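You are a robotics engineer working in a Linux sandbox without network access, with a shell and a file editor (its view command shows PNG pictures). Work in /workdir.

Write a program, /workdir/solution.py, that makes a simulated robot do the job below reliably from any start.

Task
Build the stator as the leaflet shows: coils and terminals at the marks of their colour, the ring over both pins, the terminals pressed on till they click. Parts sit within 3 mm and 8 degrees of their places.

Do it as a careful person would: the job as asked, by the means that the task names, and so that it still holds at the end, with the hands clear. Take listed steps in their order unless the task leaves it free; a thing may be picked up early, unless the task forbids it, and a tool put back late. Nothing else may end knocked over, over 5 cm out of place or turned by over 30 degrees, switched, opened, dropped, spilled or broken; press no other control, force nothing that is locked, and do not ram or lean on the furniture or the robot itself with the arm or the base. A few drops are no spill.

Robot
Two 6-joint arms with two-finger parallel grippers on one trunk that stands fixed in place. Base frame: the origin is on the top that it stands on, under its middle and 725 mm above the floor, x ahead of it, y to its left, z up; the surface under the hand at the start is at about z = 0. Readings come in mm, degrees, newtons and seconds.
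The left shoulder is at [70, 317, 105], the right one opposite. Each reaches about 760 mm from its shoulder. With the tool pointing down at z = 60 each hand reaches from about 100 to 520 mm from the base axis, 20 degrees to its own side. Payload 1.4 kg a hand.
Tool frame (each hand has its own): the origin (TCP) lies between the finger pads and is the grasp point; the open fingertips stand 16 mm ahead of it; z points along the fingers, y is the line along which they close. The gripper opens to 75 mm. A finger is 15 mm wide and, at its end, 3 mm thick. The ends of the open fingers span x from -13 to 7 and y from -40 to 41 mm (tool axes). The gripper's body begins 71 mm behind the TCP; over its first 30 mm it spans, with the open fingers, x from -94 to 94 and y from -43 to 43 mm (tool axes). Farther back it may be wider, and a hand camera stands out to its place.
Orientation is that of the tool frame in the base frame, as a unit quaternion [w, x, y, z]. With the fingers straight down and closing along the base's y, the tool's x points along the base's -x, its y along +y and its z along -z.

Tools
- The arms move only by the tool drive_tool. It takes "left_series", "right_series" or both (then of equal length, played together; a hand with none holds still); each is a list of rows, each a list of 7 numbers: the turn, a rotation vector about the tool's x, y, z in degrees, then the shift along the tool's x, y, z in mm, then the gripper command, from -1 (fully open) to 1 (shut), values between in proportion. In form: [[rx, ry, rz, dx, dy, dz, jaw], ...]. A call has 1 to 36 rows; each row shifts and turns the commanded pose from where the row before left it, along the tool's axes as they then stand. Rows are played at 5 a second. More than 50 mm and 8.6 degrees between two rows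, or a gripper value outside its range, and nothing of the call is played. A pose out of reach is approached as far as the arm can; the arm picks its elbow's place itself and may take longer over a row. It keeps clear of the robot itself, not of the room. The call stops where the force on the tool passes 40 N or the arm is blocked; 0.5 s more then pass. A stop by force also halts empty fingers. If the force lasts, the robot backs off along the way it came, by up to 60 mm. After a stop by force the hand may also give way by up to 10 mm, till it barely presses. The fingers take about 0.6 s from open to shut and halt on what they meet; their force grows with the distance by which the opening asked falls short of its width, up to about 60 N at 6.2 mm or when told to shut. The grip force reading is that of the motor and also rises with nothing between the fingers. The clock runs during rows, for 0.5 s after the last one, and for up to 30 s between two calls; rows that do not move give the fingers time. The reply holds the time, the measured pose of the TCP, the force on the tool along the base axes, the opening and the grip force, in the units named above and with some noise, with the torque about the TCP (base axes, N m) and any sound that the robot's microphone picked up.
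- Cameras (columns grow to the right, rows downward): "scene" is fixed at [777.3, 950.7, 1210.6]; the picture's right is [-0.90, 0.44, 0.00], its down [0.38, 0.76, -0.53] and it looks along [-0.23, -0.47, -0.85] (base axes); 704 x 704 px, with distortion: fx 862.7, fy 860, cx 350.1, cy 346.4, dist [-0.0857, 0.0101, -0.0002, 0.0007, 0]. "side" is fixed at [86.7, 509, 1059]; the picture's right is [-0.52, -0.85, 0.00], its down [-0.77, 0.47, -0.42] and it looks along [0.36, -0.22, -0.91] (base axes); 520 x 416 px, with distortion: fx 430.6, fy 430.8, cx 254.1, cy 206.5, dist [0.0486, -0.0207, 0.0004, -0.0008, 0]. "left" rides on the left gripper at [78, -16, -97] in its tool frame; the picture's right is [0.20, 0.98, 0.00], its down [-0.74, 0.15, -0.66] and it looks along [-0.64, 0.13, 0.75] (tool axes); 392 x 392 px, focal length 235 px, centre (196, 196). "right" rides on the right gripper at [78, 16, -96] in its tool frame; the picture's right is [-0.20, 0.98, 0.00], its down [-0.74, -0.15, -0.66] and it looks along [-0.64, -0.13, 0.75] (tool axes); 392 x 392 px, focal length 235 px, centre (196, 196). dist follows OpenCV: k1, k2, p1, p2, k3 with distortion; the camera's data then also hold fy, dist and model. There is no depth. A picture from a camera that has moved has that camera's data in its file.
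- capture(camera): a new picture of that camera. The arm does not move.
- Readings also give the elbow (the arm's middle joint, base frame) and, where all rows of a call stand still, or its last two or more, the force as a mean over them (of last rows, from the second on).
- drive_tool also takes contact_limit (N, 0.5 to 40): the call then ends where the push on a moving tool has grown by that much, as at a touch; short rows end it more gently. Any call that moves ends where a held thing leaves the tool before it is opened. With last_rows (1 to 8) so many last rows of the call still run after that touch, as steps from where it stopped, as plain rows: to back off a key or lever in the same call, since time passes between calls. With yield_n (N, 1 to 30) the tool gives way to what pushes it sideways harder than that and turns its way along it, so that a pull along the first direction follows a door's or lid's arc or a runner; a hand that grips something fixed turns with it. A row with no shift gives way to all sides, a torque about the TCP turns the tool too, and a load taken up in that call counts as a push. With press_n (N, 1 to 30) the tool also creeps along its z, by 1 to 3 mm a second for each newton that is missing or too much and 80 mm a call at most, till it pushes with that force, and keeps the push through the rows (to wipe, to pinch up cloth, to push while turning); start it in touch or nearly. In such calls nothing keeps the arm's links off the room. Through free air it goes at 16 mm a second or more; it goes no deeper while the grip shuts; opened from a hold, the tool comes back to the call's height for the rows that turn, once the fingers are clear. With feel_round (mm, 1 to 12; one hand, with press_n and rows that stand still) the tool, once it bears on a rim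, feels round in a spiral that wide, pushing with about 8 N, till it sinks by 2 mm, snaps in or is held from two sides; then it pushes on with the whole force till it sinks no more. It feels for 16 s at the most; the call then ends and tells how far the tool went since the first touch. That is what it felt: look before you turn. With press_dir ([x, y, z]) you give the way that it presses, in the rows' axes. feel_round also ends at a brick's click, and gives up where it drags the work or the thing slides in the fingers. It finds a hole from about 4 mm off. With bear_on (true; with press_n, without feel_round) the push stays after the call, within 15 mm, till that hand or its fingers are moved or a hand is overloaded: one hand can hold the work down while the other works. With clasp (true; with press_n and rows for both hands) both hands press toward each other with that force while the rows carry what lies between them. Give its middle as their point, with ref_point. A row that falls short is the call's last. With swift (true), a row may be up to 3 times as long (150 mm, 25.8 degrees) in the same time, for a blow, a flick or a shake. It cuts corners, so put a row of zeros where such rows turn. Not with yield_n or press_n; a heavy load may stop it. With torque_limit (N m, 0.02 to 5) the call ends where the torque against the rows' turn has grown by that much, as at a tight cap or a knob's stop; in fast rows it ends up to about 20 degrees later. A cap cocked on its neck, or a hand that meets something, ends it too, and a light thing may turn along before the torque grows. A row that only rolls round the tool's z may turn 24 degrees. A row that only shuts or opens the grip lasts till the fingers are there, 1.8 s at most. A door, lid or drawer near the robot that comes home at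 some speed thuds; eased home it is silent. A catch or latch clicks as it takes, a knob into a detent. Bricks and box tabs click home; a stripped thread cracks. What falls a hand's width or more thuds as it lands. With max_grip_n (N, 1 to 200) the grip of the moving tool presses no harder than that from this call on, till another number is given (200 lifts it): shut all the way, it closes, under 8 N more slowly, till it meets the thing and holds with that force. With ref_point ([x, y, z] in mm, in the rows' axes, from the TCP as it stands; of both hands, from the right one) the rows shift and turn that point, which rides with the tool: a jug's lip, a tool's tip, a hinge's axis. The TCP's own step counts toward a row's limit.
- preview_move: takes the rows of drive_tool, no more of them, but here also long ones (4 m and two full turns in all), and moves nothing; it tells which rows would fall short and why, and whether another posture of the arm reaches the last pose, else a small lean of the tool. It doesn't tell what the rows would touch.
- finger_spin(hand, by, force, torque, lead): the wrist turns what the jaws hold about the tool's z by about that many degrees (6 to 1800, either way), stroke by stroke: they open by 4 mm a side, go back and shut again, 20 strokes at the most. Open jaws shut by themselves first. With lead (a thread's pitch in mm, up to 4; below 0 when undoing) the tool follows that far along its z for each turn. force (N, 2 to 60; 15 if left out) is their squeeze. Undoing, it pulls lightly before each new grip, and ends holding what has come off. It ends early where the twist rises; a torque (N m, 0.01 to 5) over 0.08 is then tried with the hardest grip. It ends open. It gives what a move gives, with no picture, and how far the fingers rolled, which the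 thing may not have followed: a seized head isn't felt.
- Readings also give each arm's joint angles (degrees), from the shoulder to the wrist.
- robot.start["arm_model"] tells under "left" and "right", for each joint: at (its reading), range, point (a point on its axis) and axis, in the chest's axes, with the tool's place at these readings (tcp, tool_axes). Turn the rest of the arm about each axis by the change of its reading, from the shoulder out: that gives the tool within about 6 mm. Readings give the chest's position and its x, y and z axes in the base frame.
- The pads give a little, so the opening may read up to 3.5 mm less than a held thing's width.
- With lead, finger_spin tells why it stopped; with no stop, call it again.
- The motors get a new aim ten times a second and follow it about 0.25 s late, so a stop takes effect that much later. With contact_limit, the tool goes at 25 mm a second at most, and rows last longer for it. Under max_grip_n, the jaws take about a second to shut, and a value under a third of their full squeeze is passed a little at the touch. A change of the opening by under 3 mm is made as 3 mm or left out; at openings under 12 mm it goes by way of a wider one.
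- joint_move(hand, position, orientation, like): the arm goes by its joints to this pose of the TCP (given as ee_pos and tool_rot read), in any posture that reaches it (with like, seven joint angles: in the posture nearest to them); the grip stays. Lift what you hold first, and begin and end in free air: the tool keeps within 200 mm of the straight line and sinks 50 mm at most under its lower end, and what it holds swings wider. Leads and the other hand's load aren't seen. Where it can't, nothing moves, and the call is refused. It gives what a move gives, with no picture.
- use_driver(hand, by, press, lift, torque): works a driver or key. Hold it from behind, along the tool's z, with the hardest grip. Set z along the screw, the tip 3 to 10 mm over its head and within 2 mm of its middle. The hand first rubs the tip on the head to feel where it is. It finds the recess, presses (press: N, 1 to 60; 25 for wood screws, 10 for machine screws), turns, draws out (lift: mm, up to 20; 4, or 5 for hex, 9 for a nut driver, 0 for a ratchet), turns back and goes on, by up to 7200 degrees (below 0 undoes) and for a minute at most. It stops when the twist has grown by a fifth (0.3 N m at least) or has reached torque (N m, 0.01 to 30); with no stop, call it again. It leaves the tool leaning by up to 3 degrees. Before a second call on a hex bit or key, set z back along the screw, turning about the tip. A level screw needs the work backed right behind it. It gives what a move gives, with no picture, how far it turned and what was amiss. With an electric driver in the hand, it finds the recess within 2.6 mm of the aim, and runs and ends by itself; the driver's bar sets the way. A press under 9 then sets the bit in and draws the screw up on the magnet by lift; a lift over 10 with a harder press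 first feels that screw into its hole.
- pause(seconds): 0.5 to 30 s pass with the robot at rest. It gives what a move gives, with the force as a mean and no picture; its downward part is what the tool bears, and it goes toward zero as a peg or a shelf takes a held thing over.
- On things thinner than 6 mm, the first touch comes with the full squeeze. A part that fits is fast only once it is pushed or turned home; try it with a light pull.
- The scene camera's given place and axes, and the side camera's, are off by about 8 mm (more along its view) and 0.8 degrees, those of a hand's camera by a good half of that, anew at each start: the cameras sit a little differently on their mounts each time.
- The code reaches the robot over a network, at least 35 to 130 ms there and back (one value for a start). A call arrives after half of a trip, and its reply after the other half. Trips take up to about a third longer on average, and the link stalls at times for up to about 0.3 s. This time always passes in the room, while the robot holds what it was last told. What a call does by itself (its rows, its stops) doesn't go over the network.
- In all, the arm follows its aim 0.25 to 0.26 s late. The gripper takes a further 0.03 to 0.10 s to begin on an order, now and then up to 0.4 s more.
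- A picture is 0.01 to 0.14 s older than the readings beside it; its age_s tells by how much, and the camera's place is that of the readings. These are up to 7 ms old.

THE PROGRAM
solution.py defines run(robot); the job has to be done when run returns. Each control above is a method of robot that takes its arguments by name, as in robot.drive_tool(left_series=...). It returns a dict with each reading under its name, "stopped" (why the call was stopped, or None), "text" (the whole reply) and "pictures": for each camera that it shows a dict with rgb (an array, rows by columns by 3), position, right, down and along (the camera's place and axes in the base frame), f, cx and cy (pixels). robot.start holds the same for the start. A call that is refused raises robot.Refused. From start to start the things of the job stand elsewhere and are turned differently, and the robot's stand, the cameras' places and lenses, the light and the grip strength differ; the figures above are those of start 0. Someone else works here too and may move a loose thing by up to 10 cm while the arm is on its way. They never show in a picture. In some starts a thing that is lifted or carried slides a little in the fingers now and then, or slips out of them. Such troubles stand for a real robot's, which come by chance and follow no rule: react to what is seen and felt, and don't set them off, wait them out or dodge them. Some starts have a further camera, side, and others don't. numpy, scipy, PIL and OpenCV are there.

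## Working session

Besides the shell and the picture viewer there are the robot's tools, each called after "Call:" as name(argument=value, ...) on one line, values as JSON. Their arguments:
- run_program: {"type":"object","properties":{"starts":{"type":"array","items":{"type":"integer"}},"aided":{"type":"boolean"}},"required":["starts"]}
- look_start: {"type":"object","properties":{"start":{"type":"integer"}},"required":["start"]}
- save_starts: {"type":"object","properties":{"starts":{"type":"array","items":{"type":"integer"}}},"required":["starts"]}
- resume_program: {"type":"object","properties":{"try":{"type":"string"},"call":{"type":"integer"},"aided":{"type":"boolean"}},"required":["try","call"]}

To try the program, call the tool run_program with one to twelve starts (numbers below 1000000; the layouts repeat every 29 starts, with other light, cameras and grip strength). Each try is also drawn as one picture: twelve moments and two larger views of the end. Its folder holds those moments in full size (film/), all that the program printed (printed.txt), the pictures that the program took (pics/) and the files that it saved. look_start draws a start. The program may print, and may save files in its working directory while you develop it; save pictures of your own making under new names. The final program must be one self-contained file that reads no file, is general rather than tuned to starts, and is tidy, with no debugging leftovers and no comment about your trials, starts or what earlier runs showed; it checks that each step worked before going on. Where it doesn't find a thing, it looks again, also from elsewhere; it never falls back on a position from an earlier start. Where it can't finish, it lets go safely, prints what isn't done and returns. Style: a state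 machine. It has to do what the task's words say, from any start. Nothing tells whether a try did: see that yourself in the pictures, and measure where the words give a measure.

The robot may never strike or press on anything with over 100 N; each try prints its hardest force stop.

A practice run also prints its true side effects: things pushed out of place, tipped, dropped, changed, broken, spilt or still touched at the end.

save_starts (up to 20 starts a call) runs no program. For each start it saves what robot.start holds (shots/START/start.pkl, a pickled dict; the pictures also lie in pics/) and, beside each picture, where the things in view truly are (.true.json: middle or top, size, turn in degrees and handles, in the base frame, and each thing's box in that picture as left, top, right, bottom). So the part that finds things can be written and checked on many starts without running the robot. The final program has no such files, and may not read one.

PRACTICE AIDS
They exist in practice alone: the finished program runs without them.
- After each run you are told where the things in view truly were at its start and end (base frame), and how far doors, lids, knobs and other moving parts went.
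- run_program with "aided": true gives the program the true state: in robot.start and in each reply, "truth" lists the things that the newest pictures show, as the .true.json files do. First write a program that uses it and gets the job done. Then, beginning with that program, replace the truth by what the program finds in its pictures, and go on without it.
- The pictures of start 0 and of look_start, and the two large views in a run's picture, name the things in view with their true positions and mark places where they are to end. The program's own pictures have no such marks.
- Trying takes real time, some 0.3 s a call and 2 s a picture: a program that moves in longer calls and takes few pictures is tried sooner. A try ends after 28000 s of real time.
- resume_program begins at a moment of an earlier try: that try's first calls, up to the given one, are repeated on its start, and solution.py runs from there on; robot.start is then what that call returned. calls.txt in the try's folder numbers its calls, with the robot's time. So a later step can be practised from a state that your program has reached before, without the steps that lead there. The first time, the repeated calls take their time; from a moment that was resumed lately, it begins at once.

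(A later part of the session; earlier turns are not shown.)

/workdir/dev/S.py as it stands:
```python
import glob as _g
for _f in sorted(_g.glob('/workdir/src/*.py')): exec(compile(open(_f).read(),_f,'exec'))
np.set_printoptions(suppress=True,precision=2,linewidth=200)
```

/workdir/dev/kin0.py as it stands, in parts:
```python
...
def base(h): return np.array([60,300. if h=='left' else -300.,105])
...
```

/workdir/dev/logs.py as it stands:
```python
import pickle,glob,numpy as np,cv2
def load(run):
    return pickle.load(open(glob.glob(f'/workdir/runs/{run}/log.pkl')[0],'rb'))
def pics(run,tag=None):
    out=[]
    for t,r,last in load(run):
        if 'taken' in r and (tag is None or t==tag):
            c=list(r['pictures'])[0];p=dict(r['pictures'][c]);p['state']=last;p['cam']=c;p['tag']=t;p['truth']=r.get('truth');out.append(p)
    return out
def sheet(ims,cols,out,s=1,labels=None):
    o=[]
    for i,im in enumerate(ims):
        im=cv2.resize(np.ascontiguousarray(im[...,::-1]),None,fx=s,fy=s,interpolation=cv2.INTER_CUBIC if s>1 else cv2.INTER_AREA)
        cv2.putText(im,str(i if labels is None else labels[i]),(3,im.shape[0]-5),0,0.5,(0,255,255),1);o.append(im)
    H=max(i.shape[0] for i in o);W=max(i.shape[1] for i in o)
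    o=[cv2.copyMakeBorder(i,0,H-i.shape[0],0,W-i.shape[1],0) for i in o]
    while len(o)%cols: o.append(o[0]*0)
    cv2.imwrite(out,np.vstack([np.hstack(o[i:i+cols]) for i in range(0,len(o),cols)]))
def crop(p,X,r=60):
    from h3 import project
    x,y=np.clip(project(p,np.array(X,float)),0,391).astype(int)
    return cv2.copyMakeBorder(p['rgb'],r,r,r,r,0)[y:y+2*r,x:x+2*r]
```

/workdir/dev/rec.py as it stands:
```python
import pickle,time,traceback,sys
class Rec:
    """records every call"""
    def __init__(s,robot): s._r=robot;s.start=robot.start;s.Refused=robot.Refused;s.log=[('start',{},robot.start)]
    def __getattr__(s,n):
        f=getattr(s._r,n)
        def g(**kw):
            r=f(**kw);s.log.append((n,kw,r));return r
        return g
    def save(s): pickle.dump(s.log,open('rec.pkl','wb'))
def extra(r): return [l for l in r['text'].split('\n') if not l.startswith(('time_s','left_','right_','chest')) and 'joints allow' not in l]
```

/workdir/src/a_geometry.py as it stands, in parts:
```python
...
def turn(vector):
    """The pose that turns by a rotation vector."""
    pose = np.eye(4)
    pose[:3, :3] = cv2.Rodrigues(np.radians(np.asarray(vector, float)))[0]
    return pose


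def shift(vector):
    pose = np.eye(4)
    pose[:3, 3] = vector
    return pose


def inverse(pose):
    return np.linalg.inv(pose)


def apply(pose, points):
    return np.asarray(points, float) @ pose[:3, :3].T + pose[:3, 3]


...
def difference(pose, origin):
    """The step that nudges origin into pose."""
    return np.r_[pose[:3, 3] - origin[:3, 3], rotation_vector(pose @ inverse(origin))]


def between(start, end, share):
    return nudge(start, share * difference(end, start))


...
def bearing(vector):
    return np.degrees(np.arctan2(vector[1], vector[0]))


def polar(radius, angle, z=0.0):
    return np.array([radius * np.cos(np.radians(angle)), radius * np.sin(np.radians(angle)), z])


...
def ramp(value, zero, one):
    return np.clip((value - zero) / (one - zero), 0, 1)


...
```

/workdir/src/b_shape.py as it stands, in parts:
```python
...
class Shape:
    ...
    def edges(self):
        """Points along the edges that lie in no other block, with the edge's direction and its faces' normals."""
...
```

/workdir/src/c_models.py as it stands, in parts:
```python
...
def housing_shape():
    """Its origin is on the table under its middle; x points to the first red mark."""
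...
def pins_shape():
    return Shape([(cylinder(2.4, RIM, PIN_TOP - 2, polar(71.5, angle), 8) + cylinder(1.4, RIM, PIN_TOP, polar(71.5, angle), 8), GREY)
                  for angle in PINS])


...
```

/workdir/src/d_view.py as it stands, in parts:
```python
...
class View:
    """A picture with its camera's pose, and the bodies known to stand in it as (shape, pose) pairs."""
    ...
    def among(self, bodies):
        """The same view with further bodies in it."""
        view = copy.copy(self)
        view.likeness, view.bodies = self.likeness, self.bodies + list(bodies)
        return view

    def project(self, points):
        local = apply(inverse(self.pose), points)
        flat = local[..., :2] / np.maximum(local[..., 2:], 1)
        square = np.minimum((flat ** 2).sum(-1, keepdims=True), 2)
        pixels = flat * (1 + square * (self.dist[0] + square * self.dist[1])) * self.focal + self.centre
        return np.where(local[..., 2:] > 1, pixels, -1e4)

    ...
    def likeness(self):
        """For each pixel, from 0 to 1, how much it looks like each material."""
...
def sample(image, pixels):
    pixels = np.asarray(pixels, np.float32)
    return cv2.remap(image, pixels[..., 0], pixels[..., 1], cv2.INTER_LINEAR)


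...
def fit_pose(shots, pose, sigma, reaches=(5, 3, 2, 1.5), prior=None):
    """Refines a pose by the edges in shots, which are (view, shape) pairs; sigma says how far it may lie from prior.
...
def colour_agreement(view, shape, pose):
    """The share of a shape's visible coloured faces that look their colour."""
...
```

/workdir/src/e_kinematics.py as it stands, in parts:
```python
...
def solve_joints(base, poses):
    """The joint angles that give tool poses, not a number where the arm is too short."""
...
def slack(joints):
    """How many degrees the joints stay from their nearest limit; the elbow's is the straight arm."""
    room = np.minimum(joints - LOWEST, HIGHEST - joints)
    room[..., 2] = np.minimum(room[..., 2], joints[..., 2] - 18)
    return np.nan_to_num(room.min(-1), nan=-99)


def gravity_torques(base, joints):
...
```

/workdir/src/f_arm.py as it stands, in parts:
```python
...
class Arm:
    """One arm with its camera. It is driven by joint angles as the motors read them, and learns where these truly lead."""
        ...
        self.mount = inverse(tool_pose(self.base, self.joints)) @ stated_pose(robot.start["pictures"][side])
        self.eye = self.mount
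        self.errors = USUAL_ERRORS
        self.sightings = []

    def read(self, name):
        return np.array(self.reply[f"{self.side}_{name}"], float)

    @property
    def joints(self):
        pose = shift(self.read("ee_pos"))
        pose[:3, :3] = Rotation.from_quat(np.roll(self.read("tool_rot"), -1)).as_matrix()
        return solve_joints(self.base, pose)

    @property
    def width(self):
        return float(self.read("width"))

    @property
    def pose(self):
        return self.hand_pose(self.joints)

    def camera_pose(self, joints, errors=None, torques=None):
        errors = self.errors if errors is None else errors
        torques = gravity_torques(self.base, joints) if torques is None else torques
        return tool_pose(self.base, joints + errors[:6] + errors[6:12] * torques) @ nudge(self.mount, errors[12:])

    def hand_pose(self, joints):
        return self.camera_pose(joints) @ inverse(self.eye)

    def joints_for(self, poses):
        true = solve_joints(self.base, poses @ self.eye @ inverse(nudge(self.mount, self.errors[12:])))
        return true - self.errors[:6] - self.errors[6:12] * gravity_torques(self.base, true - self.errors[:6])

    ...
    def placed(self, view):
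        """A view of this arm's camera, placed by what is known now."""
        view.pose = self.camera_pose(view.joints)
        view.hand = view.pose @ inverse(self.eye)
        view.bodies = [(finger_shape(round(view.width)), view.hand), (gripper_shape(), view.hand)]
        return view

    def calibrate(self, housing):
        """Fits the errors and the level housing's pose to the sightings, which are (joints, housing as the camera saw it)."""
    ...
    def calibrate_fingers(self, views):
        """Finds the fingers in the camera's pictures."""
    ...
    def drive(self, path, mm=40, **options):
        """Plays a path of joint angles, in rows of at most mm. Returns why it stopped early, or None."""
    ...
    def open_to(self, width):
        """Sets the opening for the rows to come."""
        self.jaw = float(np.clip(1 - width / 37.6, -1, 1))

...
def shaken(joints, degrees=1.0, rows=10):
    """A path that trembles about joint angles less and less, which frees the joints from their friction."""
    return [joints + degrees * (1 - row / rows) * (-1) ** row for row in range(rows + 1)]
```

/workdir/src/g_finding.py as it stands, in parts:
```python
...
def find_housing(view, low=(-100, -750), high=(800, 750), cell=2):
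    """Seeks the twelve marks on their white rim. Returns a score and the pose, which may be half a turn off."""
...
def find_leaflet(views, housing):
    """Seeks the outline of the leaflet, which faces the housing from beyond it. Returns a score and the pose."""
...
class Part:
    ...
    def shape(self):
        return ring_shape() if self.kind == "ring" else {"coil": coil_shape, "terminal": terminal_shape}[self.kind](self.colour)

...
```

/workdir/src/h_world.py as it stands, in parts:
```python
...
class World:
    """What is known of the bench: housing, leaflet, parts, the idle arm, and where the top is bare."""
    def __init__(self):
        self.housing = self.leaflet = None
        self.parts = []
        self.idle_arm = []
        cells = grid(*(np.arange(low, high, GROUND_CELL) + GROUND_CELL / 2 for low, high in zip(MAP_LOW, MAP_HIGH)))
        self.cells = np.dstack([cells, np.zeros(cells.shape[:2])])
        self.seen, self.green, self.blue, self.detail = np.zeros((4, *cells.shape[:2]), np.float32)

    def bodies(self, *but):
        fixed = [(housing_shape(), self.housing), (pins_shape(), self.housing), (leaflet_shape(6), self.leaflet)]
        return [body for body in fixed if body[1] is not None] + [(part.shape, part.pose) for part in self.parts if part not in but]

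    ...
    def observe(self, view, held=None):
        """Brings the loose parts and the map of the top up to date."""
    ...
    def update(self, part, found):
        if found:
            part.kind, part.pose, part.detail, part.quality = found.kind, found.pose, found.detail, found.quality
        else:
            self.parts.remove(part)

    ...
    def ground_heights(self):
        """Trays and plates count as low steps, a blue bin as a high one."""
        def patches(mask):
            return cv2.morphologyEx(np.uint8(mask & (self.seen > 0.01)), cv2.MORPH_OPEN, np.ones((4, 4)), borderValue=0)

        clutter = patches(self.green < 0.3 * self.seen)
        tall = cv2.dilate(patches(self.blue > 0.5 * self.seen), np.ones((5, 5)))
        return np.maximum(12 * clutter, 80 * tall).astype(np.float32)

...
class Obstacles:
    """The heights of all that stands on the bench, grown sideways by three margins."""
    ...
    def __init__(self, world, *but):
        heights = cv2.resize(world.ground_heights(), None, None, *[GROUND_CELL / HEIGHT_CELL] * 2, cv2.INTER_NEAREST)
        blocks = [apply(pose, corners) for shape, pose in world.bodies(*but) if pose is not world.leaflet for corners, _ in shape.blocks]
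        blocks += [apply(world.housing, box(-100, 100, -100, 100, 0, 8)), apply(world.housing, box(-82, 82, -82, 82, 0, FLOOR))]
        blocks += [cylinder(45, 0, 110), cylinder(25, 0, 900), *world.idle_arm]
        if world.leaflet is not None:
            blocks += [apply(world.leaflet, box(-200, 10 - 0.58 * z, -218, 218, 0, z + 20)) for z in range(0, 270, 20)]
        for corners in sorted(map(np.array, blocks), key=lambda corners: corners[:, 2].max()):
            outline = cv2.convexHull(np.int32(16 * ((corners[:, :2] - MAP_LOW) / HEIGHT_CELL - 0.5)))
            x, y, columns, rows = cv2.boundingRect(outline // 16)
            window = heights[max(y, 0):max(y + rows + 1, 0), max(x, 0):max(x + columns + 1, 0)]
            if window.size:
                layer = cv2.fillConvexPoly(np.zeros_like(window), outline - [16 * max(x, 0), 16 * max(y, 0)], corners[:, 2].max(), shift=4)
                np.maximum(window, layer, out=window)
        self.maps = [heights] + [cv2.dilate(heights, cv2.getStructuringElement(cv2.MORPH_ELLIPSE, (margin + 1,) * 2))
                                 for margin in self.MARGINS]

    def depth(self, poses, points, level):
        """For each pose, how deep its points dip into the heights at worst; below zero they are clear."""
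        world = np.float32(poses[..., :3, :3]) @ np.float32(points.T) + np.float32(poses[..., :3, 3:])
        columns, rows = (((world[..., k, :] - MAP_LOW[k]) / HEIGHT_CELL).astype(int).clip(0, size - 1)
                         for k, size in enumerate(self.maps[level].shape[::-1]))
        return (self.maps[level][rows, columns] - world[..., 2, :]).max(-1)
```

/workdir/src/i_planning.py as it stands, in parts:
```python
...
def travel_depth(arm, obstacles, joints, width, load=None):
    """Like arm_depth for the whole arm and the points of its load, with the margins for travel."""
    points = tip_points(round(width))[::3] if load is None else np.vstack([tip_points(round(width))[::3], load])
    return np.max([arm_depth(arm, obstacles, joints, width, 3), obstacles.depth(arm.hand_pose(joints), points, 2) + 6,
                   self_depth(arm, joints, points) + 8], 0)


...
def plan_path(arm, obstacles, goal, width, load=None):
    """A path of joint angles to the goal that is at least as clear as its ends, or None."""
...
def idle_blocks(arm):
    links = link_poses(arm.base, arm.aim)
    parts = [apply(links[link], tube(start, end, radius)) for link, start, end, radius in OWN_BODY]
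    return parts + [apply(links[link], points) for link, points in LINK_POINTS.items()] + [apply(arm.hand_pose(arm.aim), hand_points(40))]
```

```bash
cd /workdir/dev; cat > t1.py <<'E'
from viz import *
from logs import pics,sheet,load
import time
def sight(view,guess):
    best=None
    for attempt in range(2):
        if attempt:
            score,pose=find_housing(view,guess[:2,3]-170,guess[:2,3]+170)
            guess=pose@turn(180*Z) if pose[:3,0]@guess[:3,0]<0 else pose
        pose,share,length=fit_pose([(view,housing_shape())],guess,[15,15,15,4,4,4],(7,5,3,2,1.5))
        ag=colour_agreement(view,housing_shape(),pose)
        print('  try',attempt,'share %.2f len %d ag %.2f'%(share,length,ag),difference(pose,guess))
        if share>0.3 and ag>0.5: return pose
for run in ('005_start11','005_start0','006_start0','006_start7','007_start3'):
    P=pics(run,'house');h=P[0]['cam'];st=load(run)[0][1]
    class R: start=st
    a=Arm(R,h)
    H=max((find_housing(View(st['pictures'][c])) for c in('scene','side') if c in st['pictures']),key=lambda x:x[0])[1]
    V=[];t=time.time()
    for p in P:
        v=View(p);v.joints,v.width=solve_joints(a.base,v.pose@inverse(a.mount)),p['state'][h+'_width'];a.placed(v)
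        pose=sight(v,H)
        if pose is None: continue
        pins=[fit_pose([(v.among([(housing_shape(),pose)]),pins_shape())],pose@turn(k*Z),[.3]*6,(2,))[1] for k in(0,180)]
        a.sightings.append((v.joints,inverse(v.pose)@pose));H=a.calibrate(H);V.append(v)
        print('    pins',np.array(pins),'resid',difference(a.camera_pose(v.joints)@a.sightings[-1][1],H))
    print(run,H[:3,3],a.errors,time.time()-t)
E
python3 t1.py 2>&1 | cut -c1-150 | awk 'NR<45 || /start/'
```

```text
  try 0 share 0.07 len 161 ag 0.04 [-0.53 -0.86  0.4  -0.36 -0.46  0.58]
  try 1 share 0.66 len 1328 ag 0.83 [ 2.17  0.38 -3.76  1.09  1.46  1.46]
    pins [0.55 0.07] resid [-0.01  0.02 -0.    0.02  0.01 -0.  ]
  try 0 share 0.09 len 222 ag 0.04 [ 3.39  0.88  1.54  0.28 -0.11 -0.22]
  try 1 share 0.60 len 1512 ag 0.89 [ 0.32 -0.53  3.91 -0.16  0.55 -1.71]
    pins [0.65 0.05] resid [ 0.   -0.02  0.01 -0.04  0.04 -0.1 ]
  try 0 share 0.64 len 1579 ag 0.85 [-1.14  2.51  0.77  0.11  0.14  0.17]
    pins [0.64 0.06] resid [-0.43  0.44  0.02  0.08  0.02  0.1 ]
  try 0 share 0.63 len 1312 ag 0.80 [ 0.23 -1.34 -0.01 -0.11 -0.09 -0.14]
    pins [0.64 0.01] resid [ 0.01 -0.37 -0.07 -0.07 -0.01 -0.1 ]
  try 0 share 0.59 len 1426 ag 0.74 [ 0.55  0.37 -0.26  0.01 -0.21 -0.11]
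    pins [0.49 0.02] resid [ 0.15  0.04 -0.14 -0.02 -0.1  -0.08]
  try 0 share 0.61 len 940 ag 0.80 [ 0.2  -0.36  0.24 -0.19 -0.1   0.17]
    pins [0.57 0.04] resid [ 0.06 -0.18  0.18 -0.15 -0.05  0.13]
  try 0 share 0.62 len 1221 ag 0.69 [-1.68  0.84  0.33  0.32  0.37  0.12]
    pins [0.5  0.15] resid [-0.82  0.67  0.3   0.29  0.25  0.11]
  try 0 share 0.60 len 1434 ag 0.81 [-0.46  0.58  0.39  0.01  0.17 -0.03]
    pins [0.65 0.09] resid [-0.3   0.39  0.28  0.    0.13 -0.02]
  try 0 share 0.64 len 1632 ag 0.85 [-0.49  0.11  0.27 -0.02  0.12  0.06]
    pins [0.59 0.05] resid [-0.33  0.1   0.19 -0.03  0.08  0.05]
  try 0 share 0.67 len 1465 ag 0.86 [ 0.59 -0.7   0.21 -0.06 -0.11  0.07]
    pins [0.46 0.06] resid [ 0.4  -0.43  0.13 -0.05 -0.06  0.06]
  try 0 share 0.63 len 1503 ag 0.80 [-0.28 -0.25 -0.22  0.01  0.06 -0.06]
    pins [0.57 0.05] resid [-0.2  -0.23 -0.18  0.01  0.05 -0.06]
  try 0 share 0.61 len 1126 ag 0.78 [-0.6   0.52  0.41  0.12  0.13  0.17]
    pins [0.51 0.02] resid [-0.47  0.36  0.25  0.1   0.09  0.15]
  try 0 share 0.63 len 1211 ag 0.80 [ 0.2  -0.24 -0.32 -0.2  -0.07  0.04]
    pins [0.55 0.03] resid [ 0.16 -0.2  -0.28 -0.18 -0.05  0.04]
  try 0 share 0.61 len 1507 ag 0.83 [ 0.15  0.51 -0.21  0.04 -0.06  0.08]
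    pins [0.57 0.  ] resid [ 0.12  0.43 -0.2   0.04 -0.05  0.07]
  try 0 share 0.58 len 784 ag 0.80 [-0.28 -0.55  0.22  0.03  0.2  -0.17]
    pins [0.68 0.  ] resid [-0.22 -0.41  0.17  0.03  0.17 -0.16]
  try 0 share 0.58 len 1469 ag 0.85 [ 0.03 -0.58  0.09 -0.02  0.09 -0.2 ]
    pins [0.58 0.04] resid [ 0.02 -0.47  0.1  -0.02  0.09 -0.19]
  try 0 share 0.62 len 702 ag 0.82 [-0.1  -0.08  0.22 -0.01  0.02  0.13]
    pins [0.58 0.  ] resid [-0.06 -0.06  0.17 -0.01  0.01  0.12]
  try 0 share 0.64 len 1482 ag 0.84 [ 0.09 -0.47  0.1   0.02  0.08 -0.25]
    pins [0.45 0.01] resid [ 0.07 -0.37  0.09  0.02  0.07 -0.23]
  try 0 share 0.65 len 1621 ag 0.86 [-0.35  0.22 -0.25  0.07  0.03  0.1 ]
    pins [0.59 0.05] resid [-0.28  0.17 -0.2   0.06  0.03  0.1 ]
  try 0 share 0.60 len 1488 ag 0.77 [ 0.57 -0.41 -0.24  0.01 -0.11 -0.08]
    pins [0.51 0.08] resid [ 0.39 -0.26 -0.18  0.02 -0.08 -0.07]
  try 0 share 0.68 len 1465 ag 0.85 [ 0.06  0.12 -0.1   0.01 -0.04 -0.09]
    pins [0.49 0.08] resid [ 0.04  0.09 -0.1   0.01 -0.02 -0.08]
005_start11 [ 268.77 -253.69    0.  ] [ 0.   -0.59 -0.04 -0.4  -1.27  1.38 -0.    0.05  0.13  0.96  0.38  0.   -8.86 -3.55 -0.82  0.06  0.09 -0.02] 7.
005_start0 [364.74 200.2    0.  ] [ 0.   -0.97  0.34 -0.04  0.22 -1.33 -0.    0.05  0.12  0.94  0.65  0.    0.95 -0.73 -3.83  0.3   0.25  0.06] 7.6283
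006_start0 [365.3  199.51   0.  ] [ 0.   -0.82  0.09  0.04  0.15 -1.51 -0.    0.05  0.12  0.83  0.41  0.    1.2  -0.89 -3.53  0.24  0.23  0.07] 4.1454
006_start7 [ 216.12 -304.08    0.  ] [-0.   -0.61  0.09  0.33 -2.79 -2.78 -0.    0.05  0.14  0.98  0.17  0.   -1.28  2.19  4.44  0.26  0.12  0.06] 3.9
007_start3 [ 339.32 -298.89    0.  ] [ 0.   -0.64 -0.41 -4.61  0.89  2.7   0.    0.05  0.12  0.55  0.64  0.    0.24 -2.7   2.6   0.21 -0.47 -0.05] 4.2
```

```bash
cd /workdir; cat > src/j_worker.py <<'E'
# ---------------------------------------------------------------------------------------------- moving and looking

WRISTS = np.array([turn(-lean * Y) @ turn(tilt * X) @ turn(roll * Z) @ FLIP for lean in range(-30, 61, 15)
                   for tilt in range(-40, 41, 20) for roll in range(-105, 106, 30)])
SIGHT = np.array([0, -0.28, 0.96])


class Trouble(Exception):
    """A step didn't work."""


class Worker:
    """An arm at the bench: it travels, looks, and takes and lets go of parts."""

    def __init__(self, arm, world):
        self.arm, self.world = arm, world
        self.held = None
        self.in_hand = np.eye(4)

    @property
    def load(self):
        return None if self.held is None else apply(self.in_hand, self.held.shape.edges[::12, 0])

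    def travel(self, goal):
        arm = self.arm
        path = plan_path(arm, Obstacles(self.world, self.held), goal, arm.span, self.load)
        if path is None:
            raise Trouble("there is no clear way")
        if arm.drive(path + [goal]):
            raise Trouble("the arm was stopped on its way")

    def look(self):
        view = self.arm.look()
        if self.held:
            self.held.pose = view.hand @ self.in_hand
        return view

    def viewpoints(self, point, distance):
        """The clear postures in which the camera sees a point from that far, and how steeply it looks down in each."""
        arm, obstacles = self.arm, Obstacles(self.world, self.held)
        hands = shift(point) @ turn(bearing(point - arm.base) * Z) @ WRISTS @ shift(-apply(arm.eye, distance * SIGHT))
        joints, towards = arm.joints_for(hands), (hands @ arm.eye)[:, :3, 3] - point
        keep = (slack(joints) > 3) & (towards[:, 2] > 0.3 * distance)
        if keep.any():
            sight_line = apply(arm.eye, np.linspace(20, distance - 70, 12)[:, None] * SIGHT)
            keep[keep] = ((travel_depth(arm, obstacles, joints[keep], arm.span, self.load) < 0)
                          & (obstacles.depth(hands[keep], sight_line, 2) < 0))
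        return joints[keep], towards[keep, 2] / distance

    def look_at(self, point, distance):
        """Takes a picture of a point, from about that far and as steeply as may be."""
        options = [(joints, norm(joints - self.arm.aim) / 80 + 8 * (1 - steepness) + 4 * abs(np.log(factor)))
                   for factor in (0.75, 1, 1.3, 1.7) for joints, steepness in zip(*self.viewpoints(point, factor * distance))]
        if not options:
            raise Trouble("the camera can't get there")
        self.travel(min(options, key=lambda option: option[1])[0])
        return self.look()

    def see_housing(self, view, sigma=(8, 8, 8, 2, 2, 2), reaches=(5, 3, 2, 1.5)):
        """The housing's pose by a view, or None."""
        view = view.among([(part.shape, part.pose) for part in self.world.parts])
        guess = self.world.housing
        for search in (False, True):
            if search:
                pose = find_housing(view, guess[:2, 3] - 170, guess[:2, 3] + 170)[1]
                guess = pose @ turn(180 * Z) if pose[:3, 0] @ guess[:3, 0] < 0 else pose
                sigma, reaches = (15, 15, 15, 4, 4, 4), (7, 5, 3, 2, 1.5)
            pose, share, length = fit_pose([(view, housing_shape())], guess, sigma, reaches)
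            if share > 0.3 and length > 150 and colour_agreement(view, housing_shape(), pose) > 0.4:
                return pose
        return None

    def learn(self, view, housing):
        """Takes a sighting of the housing into the arm's calibration."""
        self.arm.sightings.append((view.joints, inverse(view.pose) @ housing))
        self.world.housing = self.arm.calibrate(self.world.housing)
        self.arm.placed(view)

    def line(self, pose, mm=12, shake=0.0, **options):
        """Moves the hand straight to a pose. Returns why it stopped early, or None."""
        arm = self.arm
        start = arm.hand_pose(arm.aim)
        count = int(norm(pose[:3, 3] - start[:3, 3]) / mm) + 1
        path = list(arm.joints_for(np.array([between(start, pose, (row + 1) / count) for row in range(count)])))
        if not slack(np.array(path)).min() > -2:
            raise Trouble("a pose is out of reach")
        return arm.drive(path + (shaken(path[-1], shake) if shake else []), **options)
E
python3 - <<'E'
import re
p='/workdir/src/f_arm.py';s=open(p).read()
s=s.replace('''    @property
    def pose(self):''','''    @property
    def span(self):
        """The opening for which the fingers need room in the rows to come."""
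        return max(self.width, 37.6 * (1 - self.jaw))

    @property
    def pose(self):''')
open(p,'w').write(s)
p='/workdir/src/h_world.py';s=open(p).read()
s=s.replace('''        if world.leaflet is not None:
            blocks +=''','''        if world.leaflet is None:
            ahead = shift(world.housing[:3, 3]) @ turn(bearing(world.housing[:3, 3] - world.stand) * Z)
            blocks += [apply(ahead, box(90, 600, -600, 600, 0, 280))]
        else:
            blocks +=''')
s=s.replace('''        self.housing = self.leaflet = None
''','''        self.housing = self.leaflet = self.stand = None
''')
s=s.replace('''        """Trays and plates count as low steps, a blue bin as a high one."""''','''        """Trays and plates count as low steps; a blue bin, and wide stretches not yet seen, as high ones."""''')
s=s.replace('''        return np.maximum(12 * clutter, 80 * tall).astype(np.float32)''','''        unseen = cv2.morphologyEx(np.uint8(self.seen <= 0.01), cv2.MORPH_OPEN, np.ones((15, 15)))
        return np.max([12 * clutter, 80 * tall, 60 * unseen], 0).astype(np.float32)''')
open(p,'w').write(s)
E
cat > src/k_job.py <<'E'
# ---------------------------------------------------------------------------------------------- the job

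NEEDED = [("coil", colour, 4) for colour in COLOURS] + [("ring", None, 1)] + [("terminal", colour, 1) for colour in (YELLOW, RED, BLUE)]


class Job:
    """The state machine. Each state is a method that returns the next one."""

    def __init__(self, robot):
        self.robot = robot
        self.world = World()
        self.arms = [Arm(robot, side) for side in ("left", "right")]
        self.fixed_views = []
        self.arm = self.worker = None

    def run(self):
        state = self.fold_arms
        while state:
            state = state()

    def fold_arms(self):
        """Draws both hands in and up, the one farther from the housing out of the way."""
        for arm in self.arms:
            arm.drive([np.array([arm.aim[0], *FOLDS[0], 0, arm.aim[5]])])
        return self.find_bench

    def find_bench(self):
        """Finds the housing roughly in the fixed cameras, and gives the work to the nearer arm."""
        world = self.world
        cameras = [name for name in ("scene", "side") if name in self.robot.start["pictures"]]
        views = [View(self.robot.capture(camera=name)["pictures"][name]) for name in cameras]
        found = [find_housing(view) for view in views]
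        world.housing = max(found, key=lambda item: item[0])[1]
        self.fixed_views = [(view, pose) for view, (_, pose) in zip(views, found) if norm(pose[:3, 3] - world.housing[:3, 3]) < 60]
        self.arm, idle = sorted(self.arms, key=lambda arm: norm(arm.base - world.housing[:3, 3]))
        idle.drive([np.array([50 * np.sign(idle.base[1]), *FOLDS[0], 0, 0])])
        world.stand, world.idle_arm = self.arm.base, idle_blocks(idle)
        self.worker = Worker(self.arm, world)
        return self.overview

    def overview(self):
        """Looks at the housing and the leaflet from high up."""
        world, worker, arm = self.world, self.worker, self.arm
        views, pins = [], 0
        beyond = world.housing[:3, 3] + polar(120, bearing(world.housing[:3, 3] - arm.base), 60)
        across = polar(100, bearing(world.housing[:3, 3] - arm.base) + 90)
        for point, distance in ((world.housing[:3, 3], 320), (beyond + across, 420), (beyond - across, 420)):
            views.append(worker.look_at(point, distance))
            housing = worker.see_housing(views[-1])
            if housing is not None:
                worker.learn(views[-1], housing)
        for view, pose in self.fixed_views:
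            view.pose = shift(world.housing[:3, 3] - pose[:3, 3]) @ view.pose
        score, world.leaflet = find_leaflet([arm.placed(view) for view in views] + [view for view, _ in self.fixed_views], world.housing)
        print("leaflet", score, world.leaflet[:3, 3], bearing(world.leaflet[:3, 0]))
        self.views = views
        return self.calibrate

    def calibrate(self):
        """Looks at the housing in many postures, to learn where the readings lead and where the fingers are."""
        world, worker, arm = self.world, self.worker, self.arm
        views, pins = [], np.zeros(2)
        for distance, width in zip((240, 240, 200, 200, 170, 170, 170, 200, 170), itertools.cycle((20, 55, 32, 10, 70))):
            arm.open_to(width)
            joints, steepness = worker.viewpoints(apply(world.housing, RIM * Z), distance)
            joints = joints[steepness > 0.6]
            if len(joints):
                known = np.array([sighting[0] for sighting in arm.sightings] + [arm.aim])
                novelty = norm((joints[:, None] - known) * [1, 1, 1, 1, 1.5, 0.7], axis=-1).min(1)
                worker.travel(joints[(novelty - norm(joints - arm.aim, axis=1) / 8).argmax()])
                views.append(worker.look())
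                housing = worker.see_housing(views[-1])
                if housing is not None:
                    shots = [(views[-1].among([(housing_shape(), housing)]), pins_shape())]
                    pins += [fit_pose(shots, housing @ turn(yaw * Z), [0.3] * 6, (2,))[1] for yaw in (0, 180)]
                    worker.learn(views[-1], housing)
        if pins[1] > pins[0]:
            world.housing = world.housing @ turn(180 * Z)
            arm.sightings = [(joints, seen @ turn(180 * Z)) for joints, seen in arm.sightings]
        share = arm.calibrate_fingers(views)
        print("calibrated", len(arm.sightings), pins, share, arm.errors, difference(arm.eye, arm.mount), world.housing[:3, 3])
        for view in self.views + views:
            world.observe(arm.placed(view))
        return self.survey

    def missing(self):
        return [(kind, colour) for kind, colour, count in NEEDED
                if sum(part.kind == kind and colour in (None, part.colour) for part in self.world.parts) < count]

    def survey(self):
        """Looks wherever the top hasn't been seen well, until all parts are known."""
        world = self.world
        hints = 0.02 * np.exp(-(norm(world.cells - world.housing[:3, 3], axis=-1) / 500) ** 2)
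        for view, _ in self.fixed_views:
            view = view.among(world.bodies())
            tints = view.likeness[..., :3].sum(-1) * view.clear
            specks = cv2.morphologyEx(tints, cv2.MORPH_TOPHAT, np.ones((25, 25)))
            hints += sample(cv2.GaussianBlur(specks, (0, 0), 3), view.project(world.cells + 15 * Z))
        hints *= norm(world.cells - self.arm.base, axis=-1) < 850
        for _ in range(20):
            if not self.missing():
                break
            wanted = cv2.GaussianBlur(hints * ramp(world.detail, 0.7, 0.5), (0, 0), 7)
            point = world.cells.reshape(-1, 3)[wanted.argmax()]
            hints *= 1 - 0.9 * np.exp(-(norm(world.cells - point, axis=-1) / 110) ** 2)
            try:
                world.observe(self.worker.look_at(point, 260))
            except Trouble as trouble:
                print(trouble)
            print("survey", point, len(world.parts))
        return None


def run(robot):
    Job(robot).run()
E
cat > dev/harness.py <<'E'
"""dev wrapper: records calls, logs to file, pickles the job"""
import sys,time,pickle,traceback,builtins,os
import S
from S import *
from rec import Rec,extra
def go(robot,body):
    r=Rec(robot);f=open('log.txt','w');t0=time.time()
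    def pr(*a):
        tt=next((x[2]['time_s'] for x in r.log[::-1] if 'time_s' in x[2]),0)
        builtins.print('[%d %.0fs p%d]'%(len(r.log)-1,tt,sum(x[0]=='capture' for x in r.log)),*['%.2f'%x if isinstance(x,(float,np.floating)) else x for x in a],file=f,flush=True)
    S.print=pr;job=S.Job(r)
    try: body(job,pr)
    except BaseException: pr(traceback.format_exc())
    finally:
        pr('end real %.0f cpu %.0f'%(time.time()-t0,time.process_time()));r.save()
        w=job.world
        pickle.dump(dict(housing=w.housing,leaflet=w.leaflet,parts=[p.__dict__ for p in w.parts],maps=(w.seen,w.green,w.blue,w.detail),arm=job.arm and {k:v for k,v in job.arm.__dict__.items() if k not in('robot','reply')}),open('state.pkl','wb'))
E
cat > solution.py <<'E'
import sys;sys.path.insert(0,'/workdir/dev')
from harness import *
def body(job,pr):
    job.run()
    for p in job.world.parts: pr(p,p.place,p.pose[2,:3],bearing(p.pose[:3,0]),p.detail,p.quality)
def run(robot): go(robot,body)
E
```

```text
(no output)
```

Call:
run_program(starts=[0])

```text
start 0: the program ran to its end; ended at 87 s after 37 calls; force stops 0; side effects: none; picture: runs/012_start0/film.png
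truly, at the start (base frame, mm): red coil middle [561.0, 357.0, 31.0], turned -138.0 degrees; red coil middle [329.0, 60.0, 26.0], turned 68.0 degrees; yellow coil middle [508.0, 310.0, 31.0], turned -138.0 degrees; yellow coil middle [236.0, 152.0, 26.0], turned -135.0 degrees; blue coil middle [527.0, 394.0, 31.0], turned -138.0 degrees; blue coil middle [235.0, -16.0, 26.0], turned -165.0 degrees; red coil middle [103.0, 109.0, 31.0], turned -136.0 degrees; red coil middle [356.0, 447.0, 26.0], turned 112.0 degrees; yellow coil middle [137.0, 73.0, 31.0], turned -136.0 degrees; yellow coil middle [594.0, 319.0, 31.0], turned -138.0 degrees; blue coil middle [188.0, 121.0, 31.0], turned -136.0 degrees; blue coil middle [542.0, 273.0, 31.0], turned -138.0 degrees; connection ring middle [679.0, 470.0, 13.0], turned -90.0 degrees; red terminal middle [186.0, -57.0, 8.0], turned -178.0 degrees; yellow terminal middle [108.0, -88.0, 8.0], turned -98.0 degrees; blue terminal middle [341.0, -110.0, 8.0], turned -56.0 degrees
truly, at the end (base frame, mm): red coil middle [561.0, 357.0, 31.0], turned -138.0 degrees; red coil middle [329.0, 60.0, 26.0], turned 68.0 degrees; yellow coil middle [508.0, 310.0, 31.0], turned -138.0 degrees; yellow coil middle [236.0, 152.0, 26.0], turned -135.0 degrees; blue coil middle [527.0, 394.0, 31.0], turned -138.0 degrees; blue coil middle [235.0, -16.0, 26.0], turned -165.0 degrees; red coil middle [103.0, 109.0, 31.0], turned -136.0 degrees; red coil middle [356.0, 447.0, 26.0], turned 112.0 degrees; yellow coil middle [137.0, 73.0, 31.0], turned -136.0 degrees; yellow coil middle [594.0, 319.0, 31.0], turned -138.0 degrees; blue coil middle [188.0, 121.0, 31.0], turned -136.0 degrees; blue coil middle [542.0, 273.0, 31.0], turned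 -138.0 degrees; connection ring middle [679.0, 470.0, 13.0], turned -90.0 degrees; red terminal middle [186.0, -57.0, 8.0], turned -178.0 degrees; yellow terminal middle [108.0, -88.0, 8.0], turned -98.0 degrees; blue terminal middle [341.0, -110.0, 8.0], turned -56.0 degrees
```

```bash
cd /workdir; cat runs/012_start0/log.txt; cat > dev/pv.py <<'E'
"""pv.py run i j k ... [scale] : sheet of captures"""
import sys,pickle,glob
from logs import sheet
def caps(run):
    L=pickle.load(open(glob.glob(f'/workdir/runs/{run}*/rec.pkl')[0],'rb'))
    return [list(r['pictures'].values())[0] for n,k,r in L if n=='capture']
if __name__=='__main__':
    C=caps(sys.argv[1]);ix=[]
    for a in sys.argv[3:]:
        ix+=list(range(int(a.split('-')[0]),min(len(C),int(a.split('-')[-1])+1)))
    s=float(sys.argv[2]);sheet([C[i-1]['rgb'] for i in ix],max(1,int(1600/392/s)),'/workdir/v/a.png',s,ix)
E
cd dev; python3 pv.py 012 0.68 3-20
```

```text
[11 14s p5] leaflet 14.93 [541.84 108.04   0.  ] 118.00
[29 56s p14] calibrated 11 [4.86 0.47] 0.76 [ 0.   -0.57  0.11  0.21  0.03 -1.59 -0.    0.04  0.07  0.38  0.26 -0.    1.37 -1.08 -3.56  0.28  0.17  0.07] [ 2.83 -1.66 -3.7   0.23 -0.11 -0.31] [365.4  199.21   0.  ]
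[29 56s p14] the camera can't get there
[29 56s p14] survey [ 236. -356.    0.] 12
[29 56s p14] the camera can't get there
[29 56s p14] survey [ 260. -452.    0.] 12
[31 74s p15] survey [ 252. -316.    0.] 12
[31 74s p15] the camera can't get there
[31 74s p15] survey [  84. -476.    0.] 12
[33 77s p16] survey [116.  76.   0.] 17
[33 77s p16] the camera can't get there
[33 77s p16] survey [ 252. -492.    0.] 17
[35 82s p17] survey [124. -84.   0.] 17
[37 87s p18] survey [636. 500.   0.] 16
[37 87s p18] red coil [325.95  59.94  23.6 ] [ 0.01 -0.01  1.  ] 68.04 1.01 84.26
[37 87s p18] yellow coil [233.11 153.35  24.18] [-0.04  0.    1.  ] -134.49 1.03 78.76
[37 87s p18] yellow coil [502.84 310.17  30.  ] [-0.06  0.01  1.  ] -139.47 0.71 37.60
[37 87s p18] yellow coil [593.52 319.3   28.75] [-0.04 -0.    1.  ] -139.02 0.66 78.65
[37 87s p18] red coil [560.76 358.98  26.49] [-0.04  0.    1.  ] -139.19 0.61 36.03
[37 87s p18] blue coil [524.99 395.49  26.15] [-0.01 -0.01  1.  ] -138.65 1.30 67.69
[37 87s p18] blue terminal [ 336.65 -111.21    4.61] [ 1.    0.   -0.02] 127.92 0.70 25.80
[37 87s p18] blue coil [186.05 122.93  29.45] [ 0.01 -0.01  1.  ] -136.88 1.00 48.72
[37 87s p18] blue coil [541.79 273.45  26.72] [-0.03  0.01  1.  ] -139.74 0.71 63.92
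[37 87s p18] red coil [360.47 434.97  27.24] [ 0.01  0.02 -1.  ] -62.10 0.93 9.27
[37 87s p18] yellow terminal [102.55 -89.52   9.69] [ 1.    0.   -0.05] 86.41 1.00 58.86
[37 87s p18] red coil [ 99.22 108.37  30.71] [ 0.01 -0.    1.  ] -136.83 1.00 159.96
[37 87s p18] red terminal [177.04 -59.56   4.41] [ 1.    0.   -0.01] -159.98 0.90 52.44
[37 87s p18] blue coil [231.17 -15.63  25.86] [0.01 0.02 1.  ] -165.28 0.89 82.67
[37 87s p18] yellow coil [133.62  72.17  30.62] [0.01 0.   1.  ] -136.65 0.98 113.12
[37 87s p18] ring [676.42 464.69  -1.95] [0.01 0.01 1.  ] 89.86 0.96 672.96
[37 87s p18] end real 65 cpu 29
```

View /workdir/v/a.png

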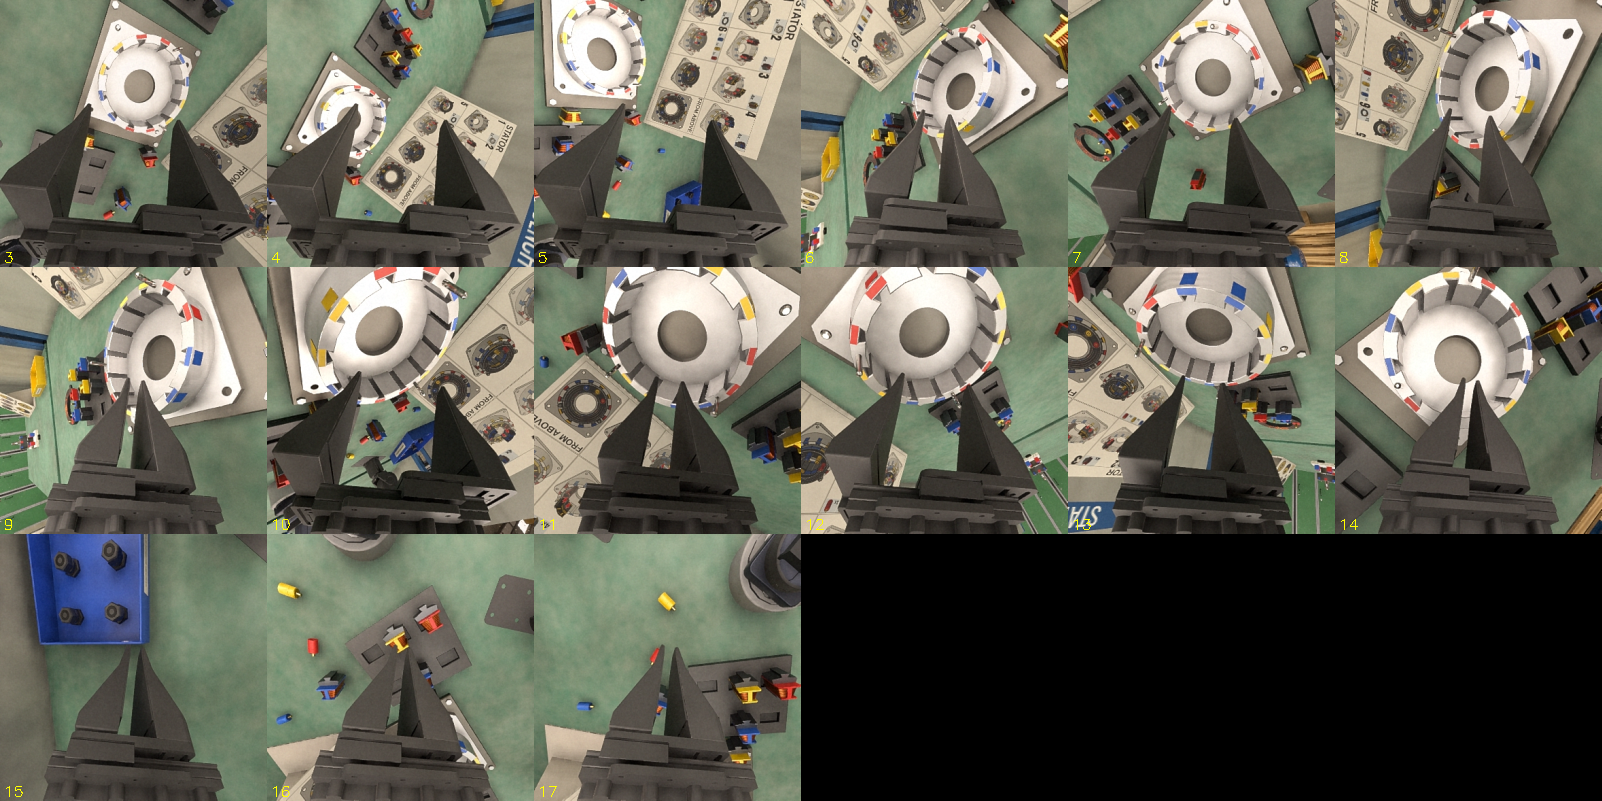

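```bash
cd /workdir/dev; cat > t2.py <<'E'
from S import *
import pickle,glob,sys
def load(run):
    d=glob.glob(f'/workdir/runs/{run}*')[0];st=pickle.load(open(d+'/state.pkl','rb'));L=pickle.load(open(d+'/rec.pkl','rb'))
    class R: start=L[0][2]
    a=Arm(R,st['arm']['side']);a.__dict__.update(st['arm'])
    w=World();w.housing,w.leaflet,w.stand=st['housing'],st['leaflet'],a.base;w.parts=[Part(**p) for p in st['parts']];w.seen,w.green,w.blue,w.detail=st['maps']
    return a,w,L
def views(a,L):
    V=[None];width=75
    for n,k,r in L:
        if n=='capture':
            v=View(list(r['pictures'].values())[0])
            if k['camera']==a.side: v.joints,v.width=solve_joints(a.base,v.pose@inverse(a.mount)),width;a.placed(v)
            V.append(v)
        elif a.side+'_width' in r: width=r[a.side+'_width']
    return V
if __name__=='__main__':
    a,w,L=load(sys.argv[1]);H=w.housing;print(a.errors)
    for j,s in a.sightings: print(j.round(0),gravity_torques(a.base,j)[1:5],difference(a.camera_pose(j)@s@shift(RIM*Z),H@shift(RIM*Z)))
E
python3 t2.py 012
```

```text
[ 0.   -0.57  0.11  0.21  0.03 -1.59 -0.    0.04  0.07  0.38  0.26 -0.    1.37 -1.08 -3.56  0.28  0.17  0.07]
[-45.  -6. 101.  81.  24. -76.] [ 4.14  5.1   0.1  -0.23] [ 0.08 -0.65  0.51 -0.29  0.1  -0.23]
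[-45. -26. 107.  73.  42. -67.] [ 1.46  5.23  0.55 -0.31] [ 0.7   1.67  0.08 -0.19  0.21  0.26]
[-69. -27. 108.  72.  42. -68.] [ 1.4   5.26  0.57 -0.31] [ 0.32 -0.22 -0.56 -0.49  0.22  0.03]
[-11. -10. 104.  68.  -3.  98.] [3.95 5.44 0.44 0.05] [ 0.88 -0.33  0.41  0.01 -0.05 -0.19]
[ 24.   9. 120.  53. -57.  16.] [ 5.8   4.53 -0.07  0.41] [ 0.42  0.47 -0.24  0.33 -0.06  0.11]
[  3. -59. 168.  12. -18.  95.] [-1.06  6.25  1.2   0.09] [-0.33 -0.11 -0.33  0.18  0.16 -0.03]
[ -10.  -23.  134.   41.  -25. -111.] [2.41 5.7  0.67 0.15] [-0.32 -0.56 -0.07  0.03  0.11 -0.09]
[ -9.  24.  79.  79. -20. -24.] [ 8.52  4.98 -0.09  0.15] [-0.91  0.16 -0.04 -0.16  0.37  0.11]
[-28.  24.  79.  79.  20.  26.] [ 8.51  4.98 -0.09 -0.15] [-0.09 -0.27  0.22 -0.1   0.24 -0.21]
[-16. -16. 120.  46.  -1.  15.] [3.35 5.77 0.7  0.01] [ 0.05  0.2   0.2  -0.08  0.09  0.05]
[ 12.  28.  93.  82. -33.  68.] [ 8.32  4.31 -0.54  0.27] [-0.27  0.16 -0.23 -0.05  0.14  0.21]
```

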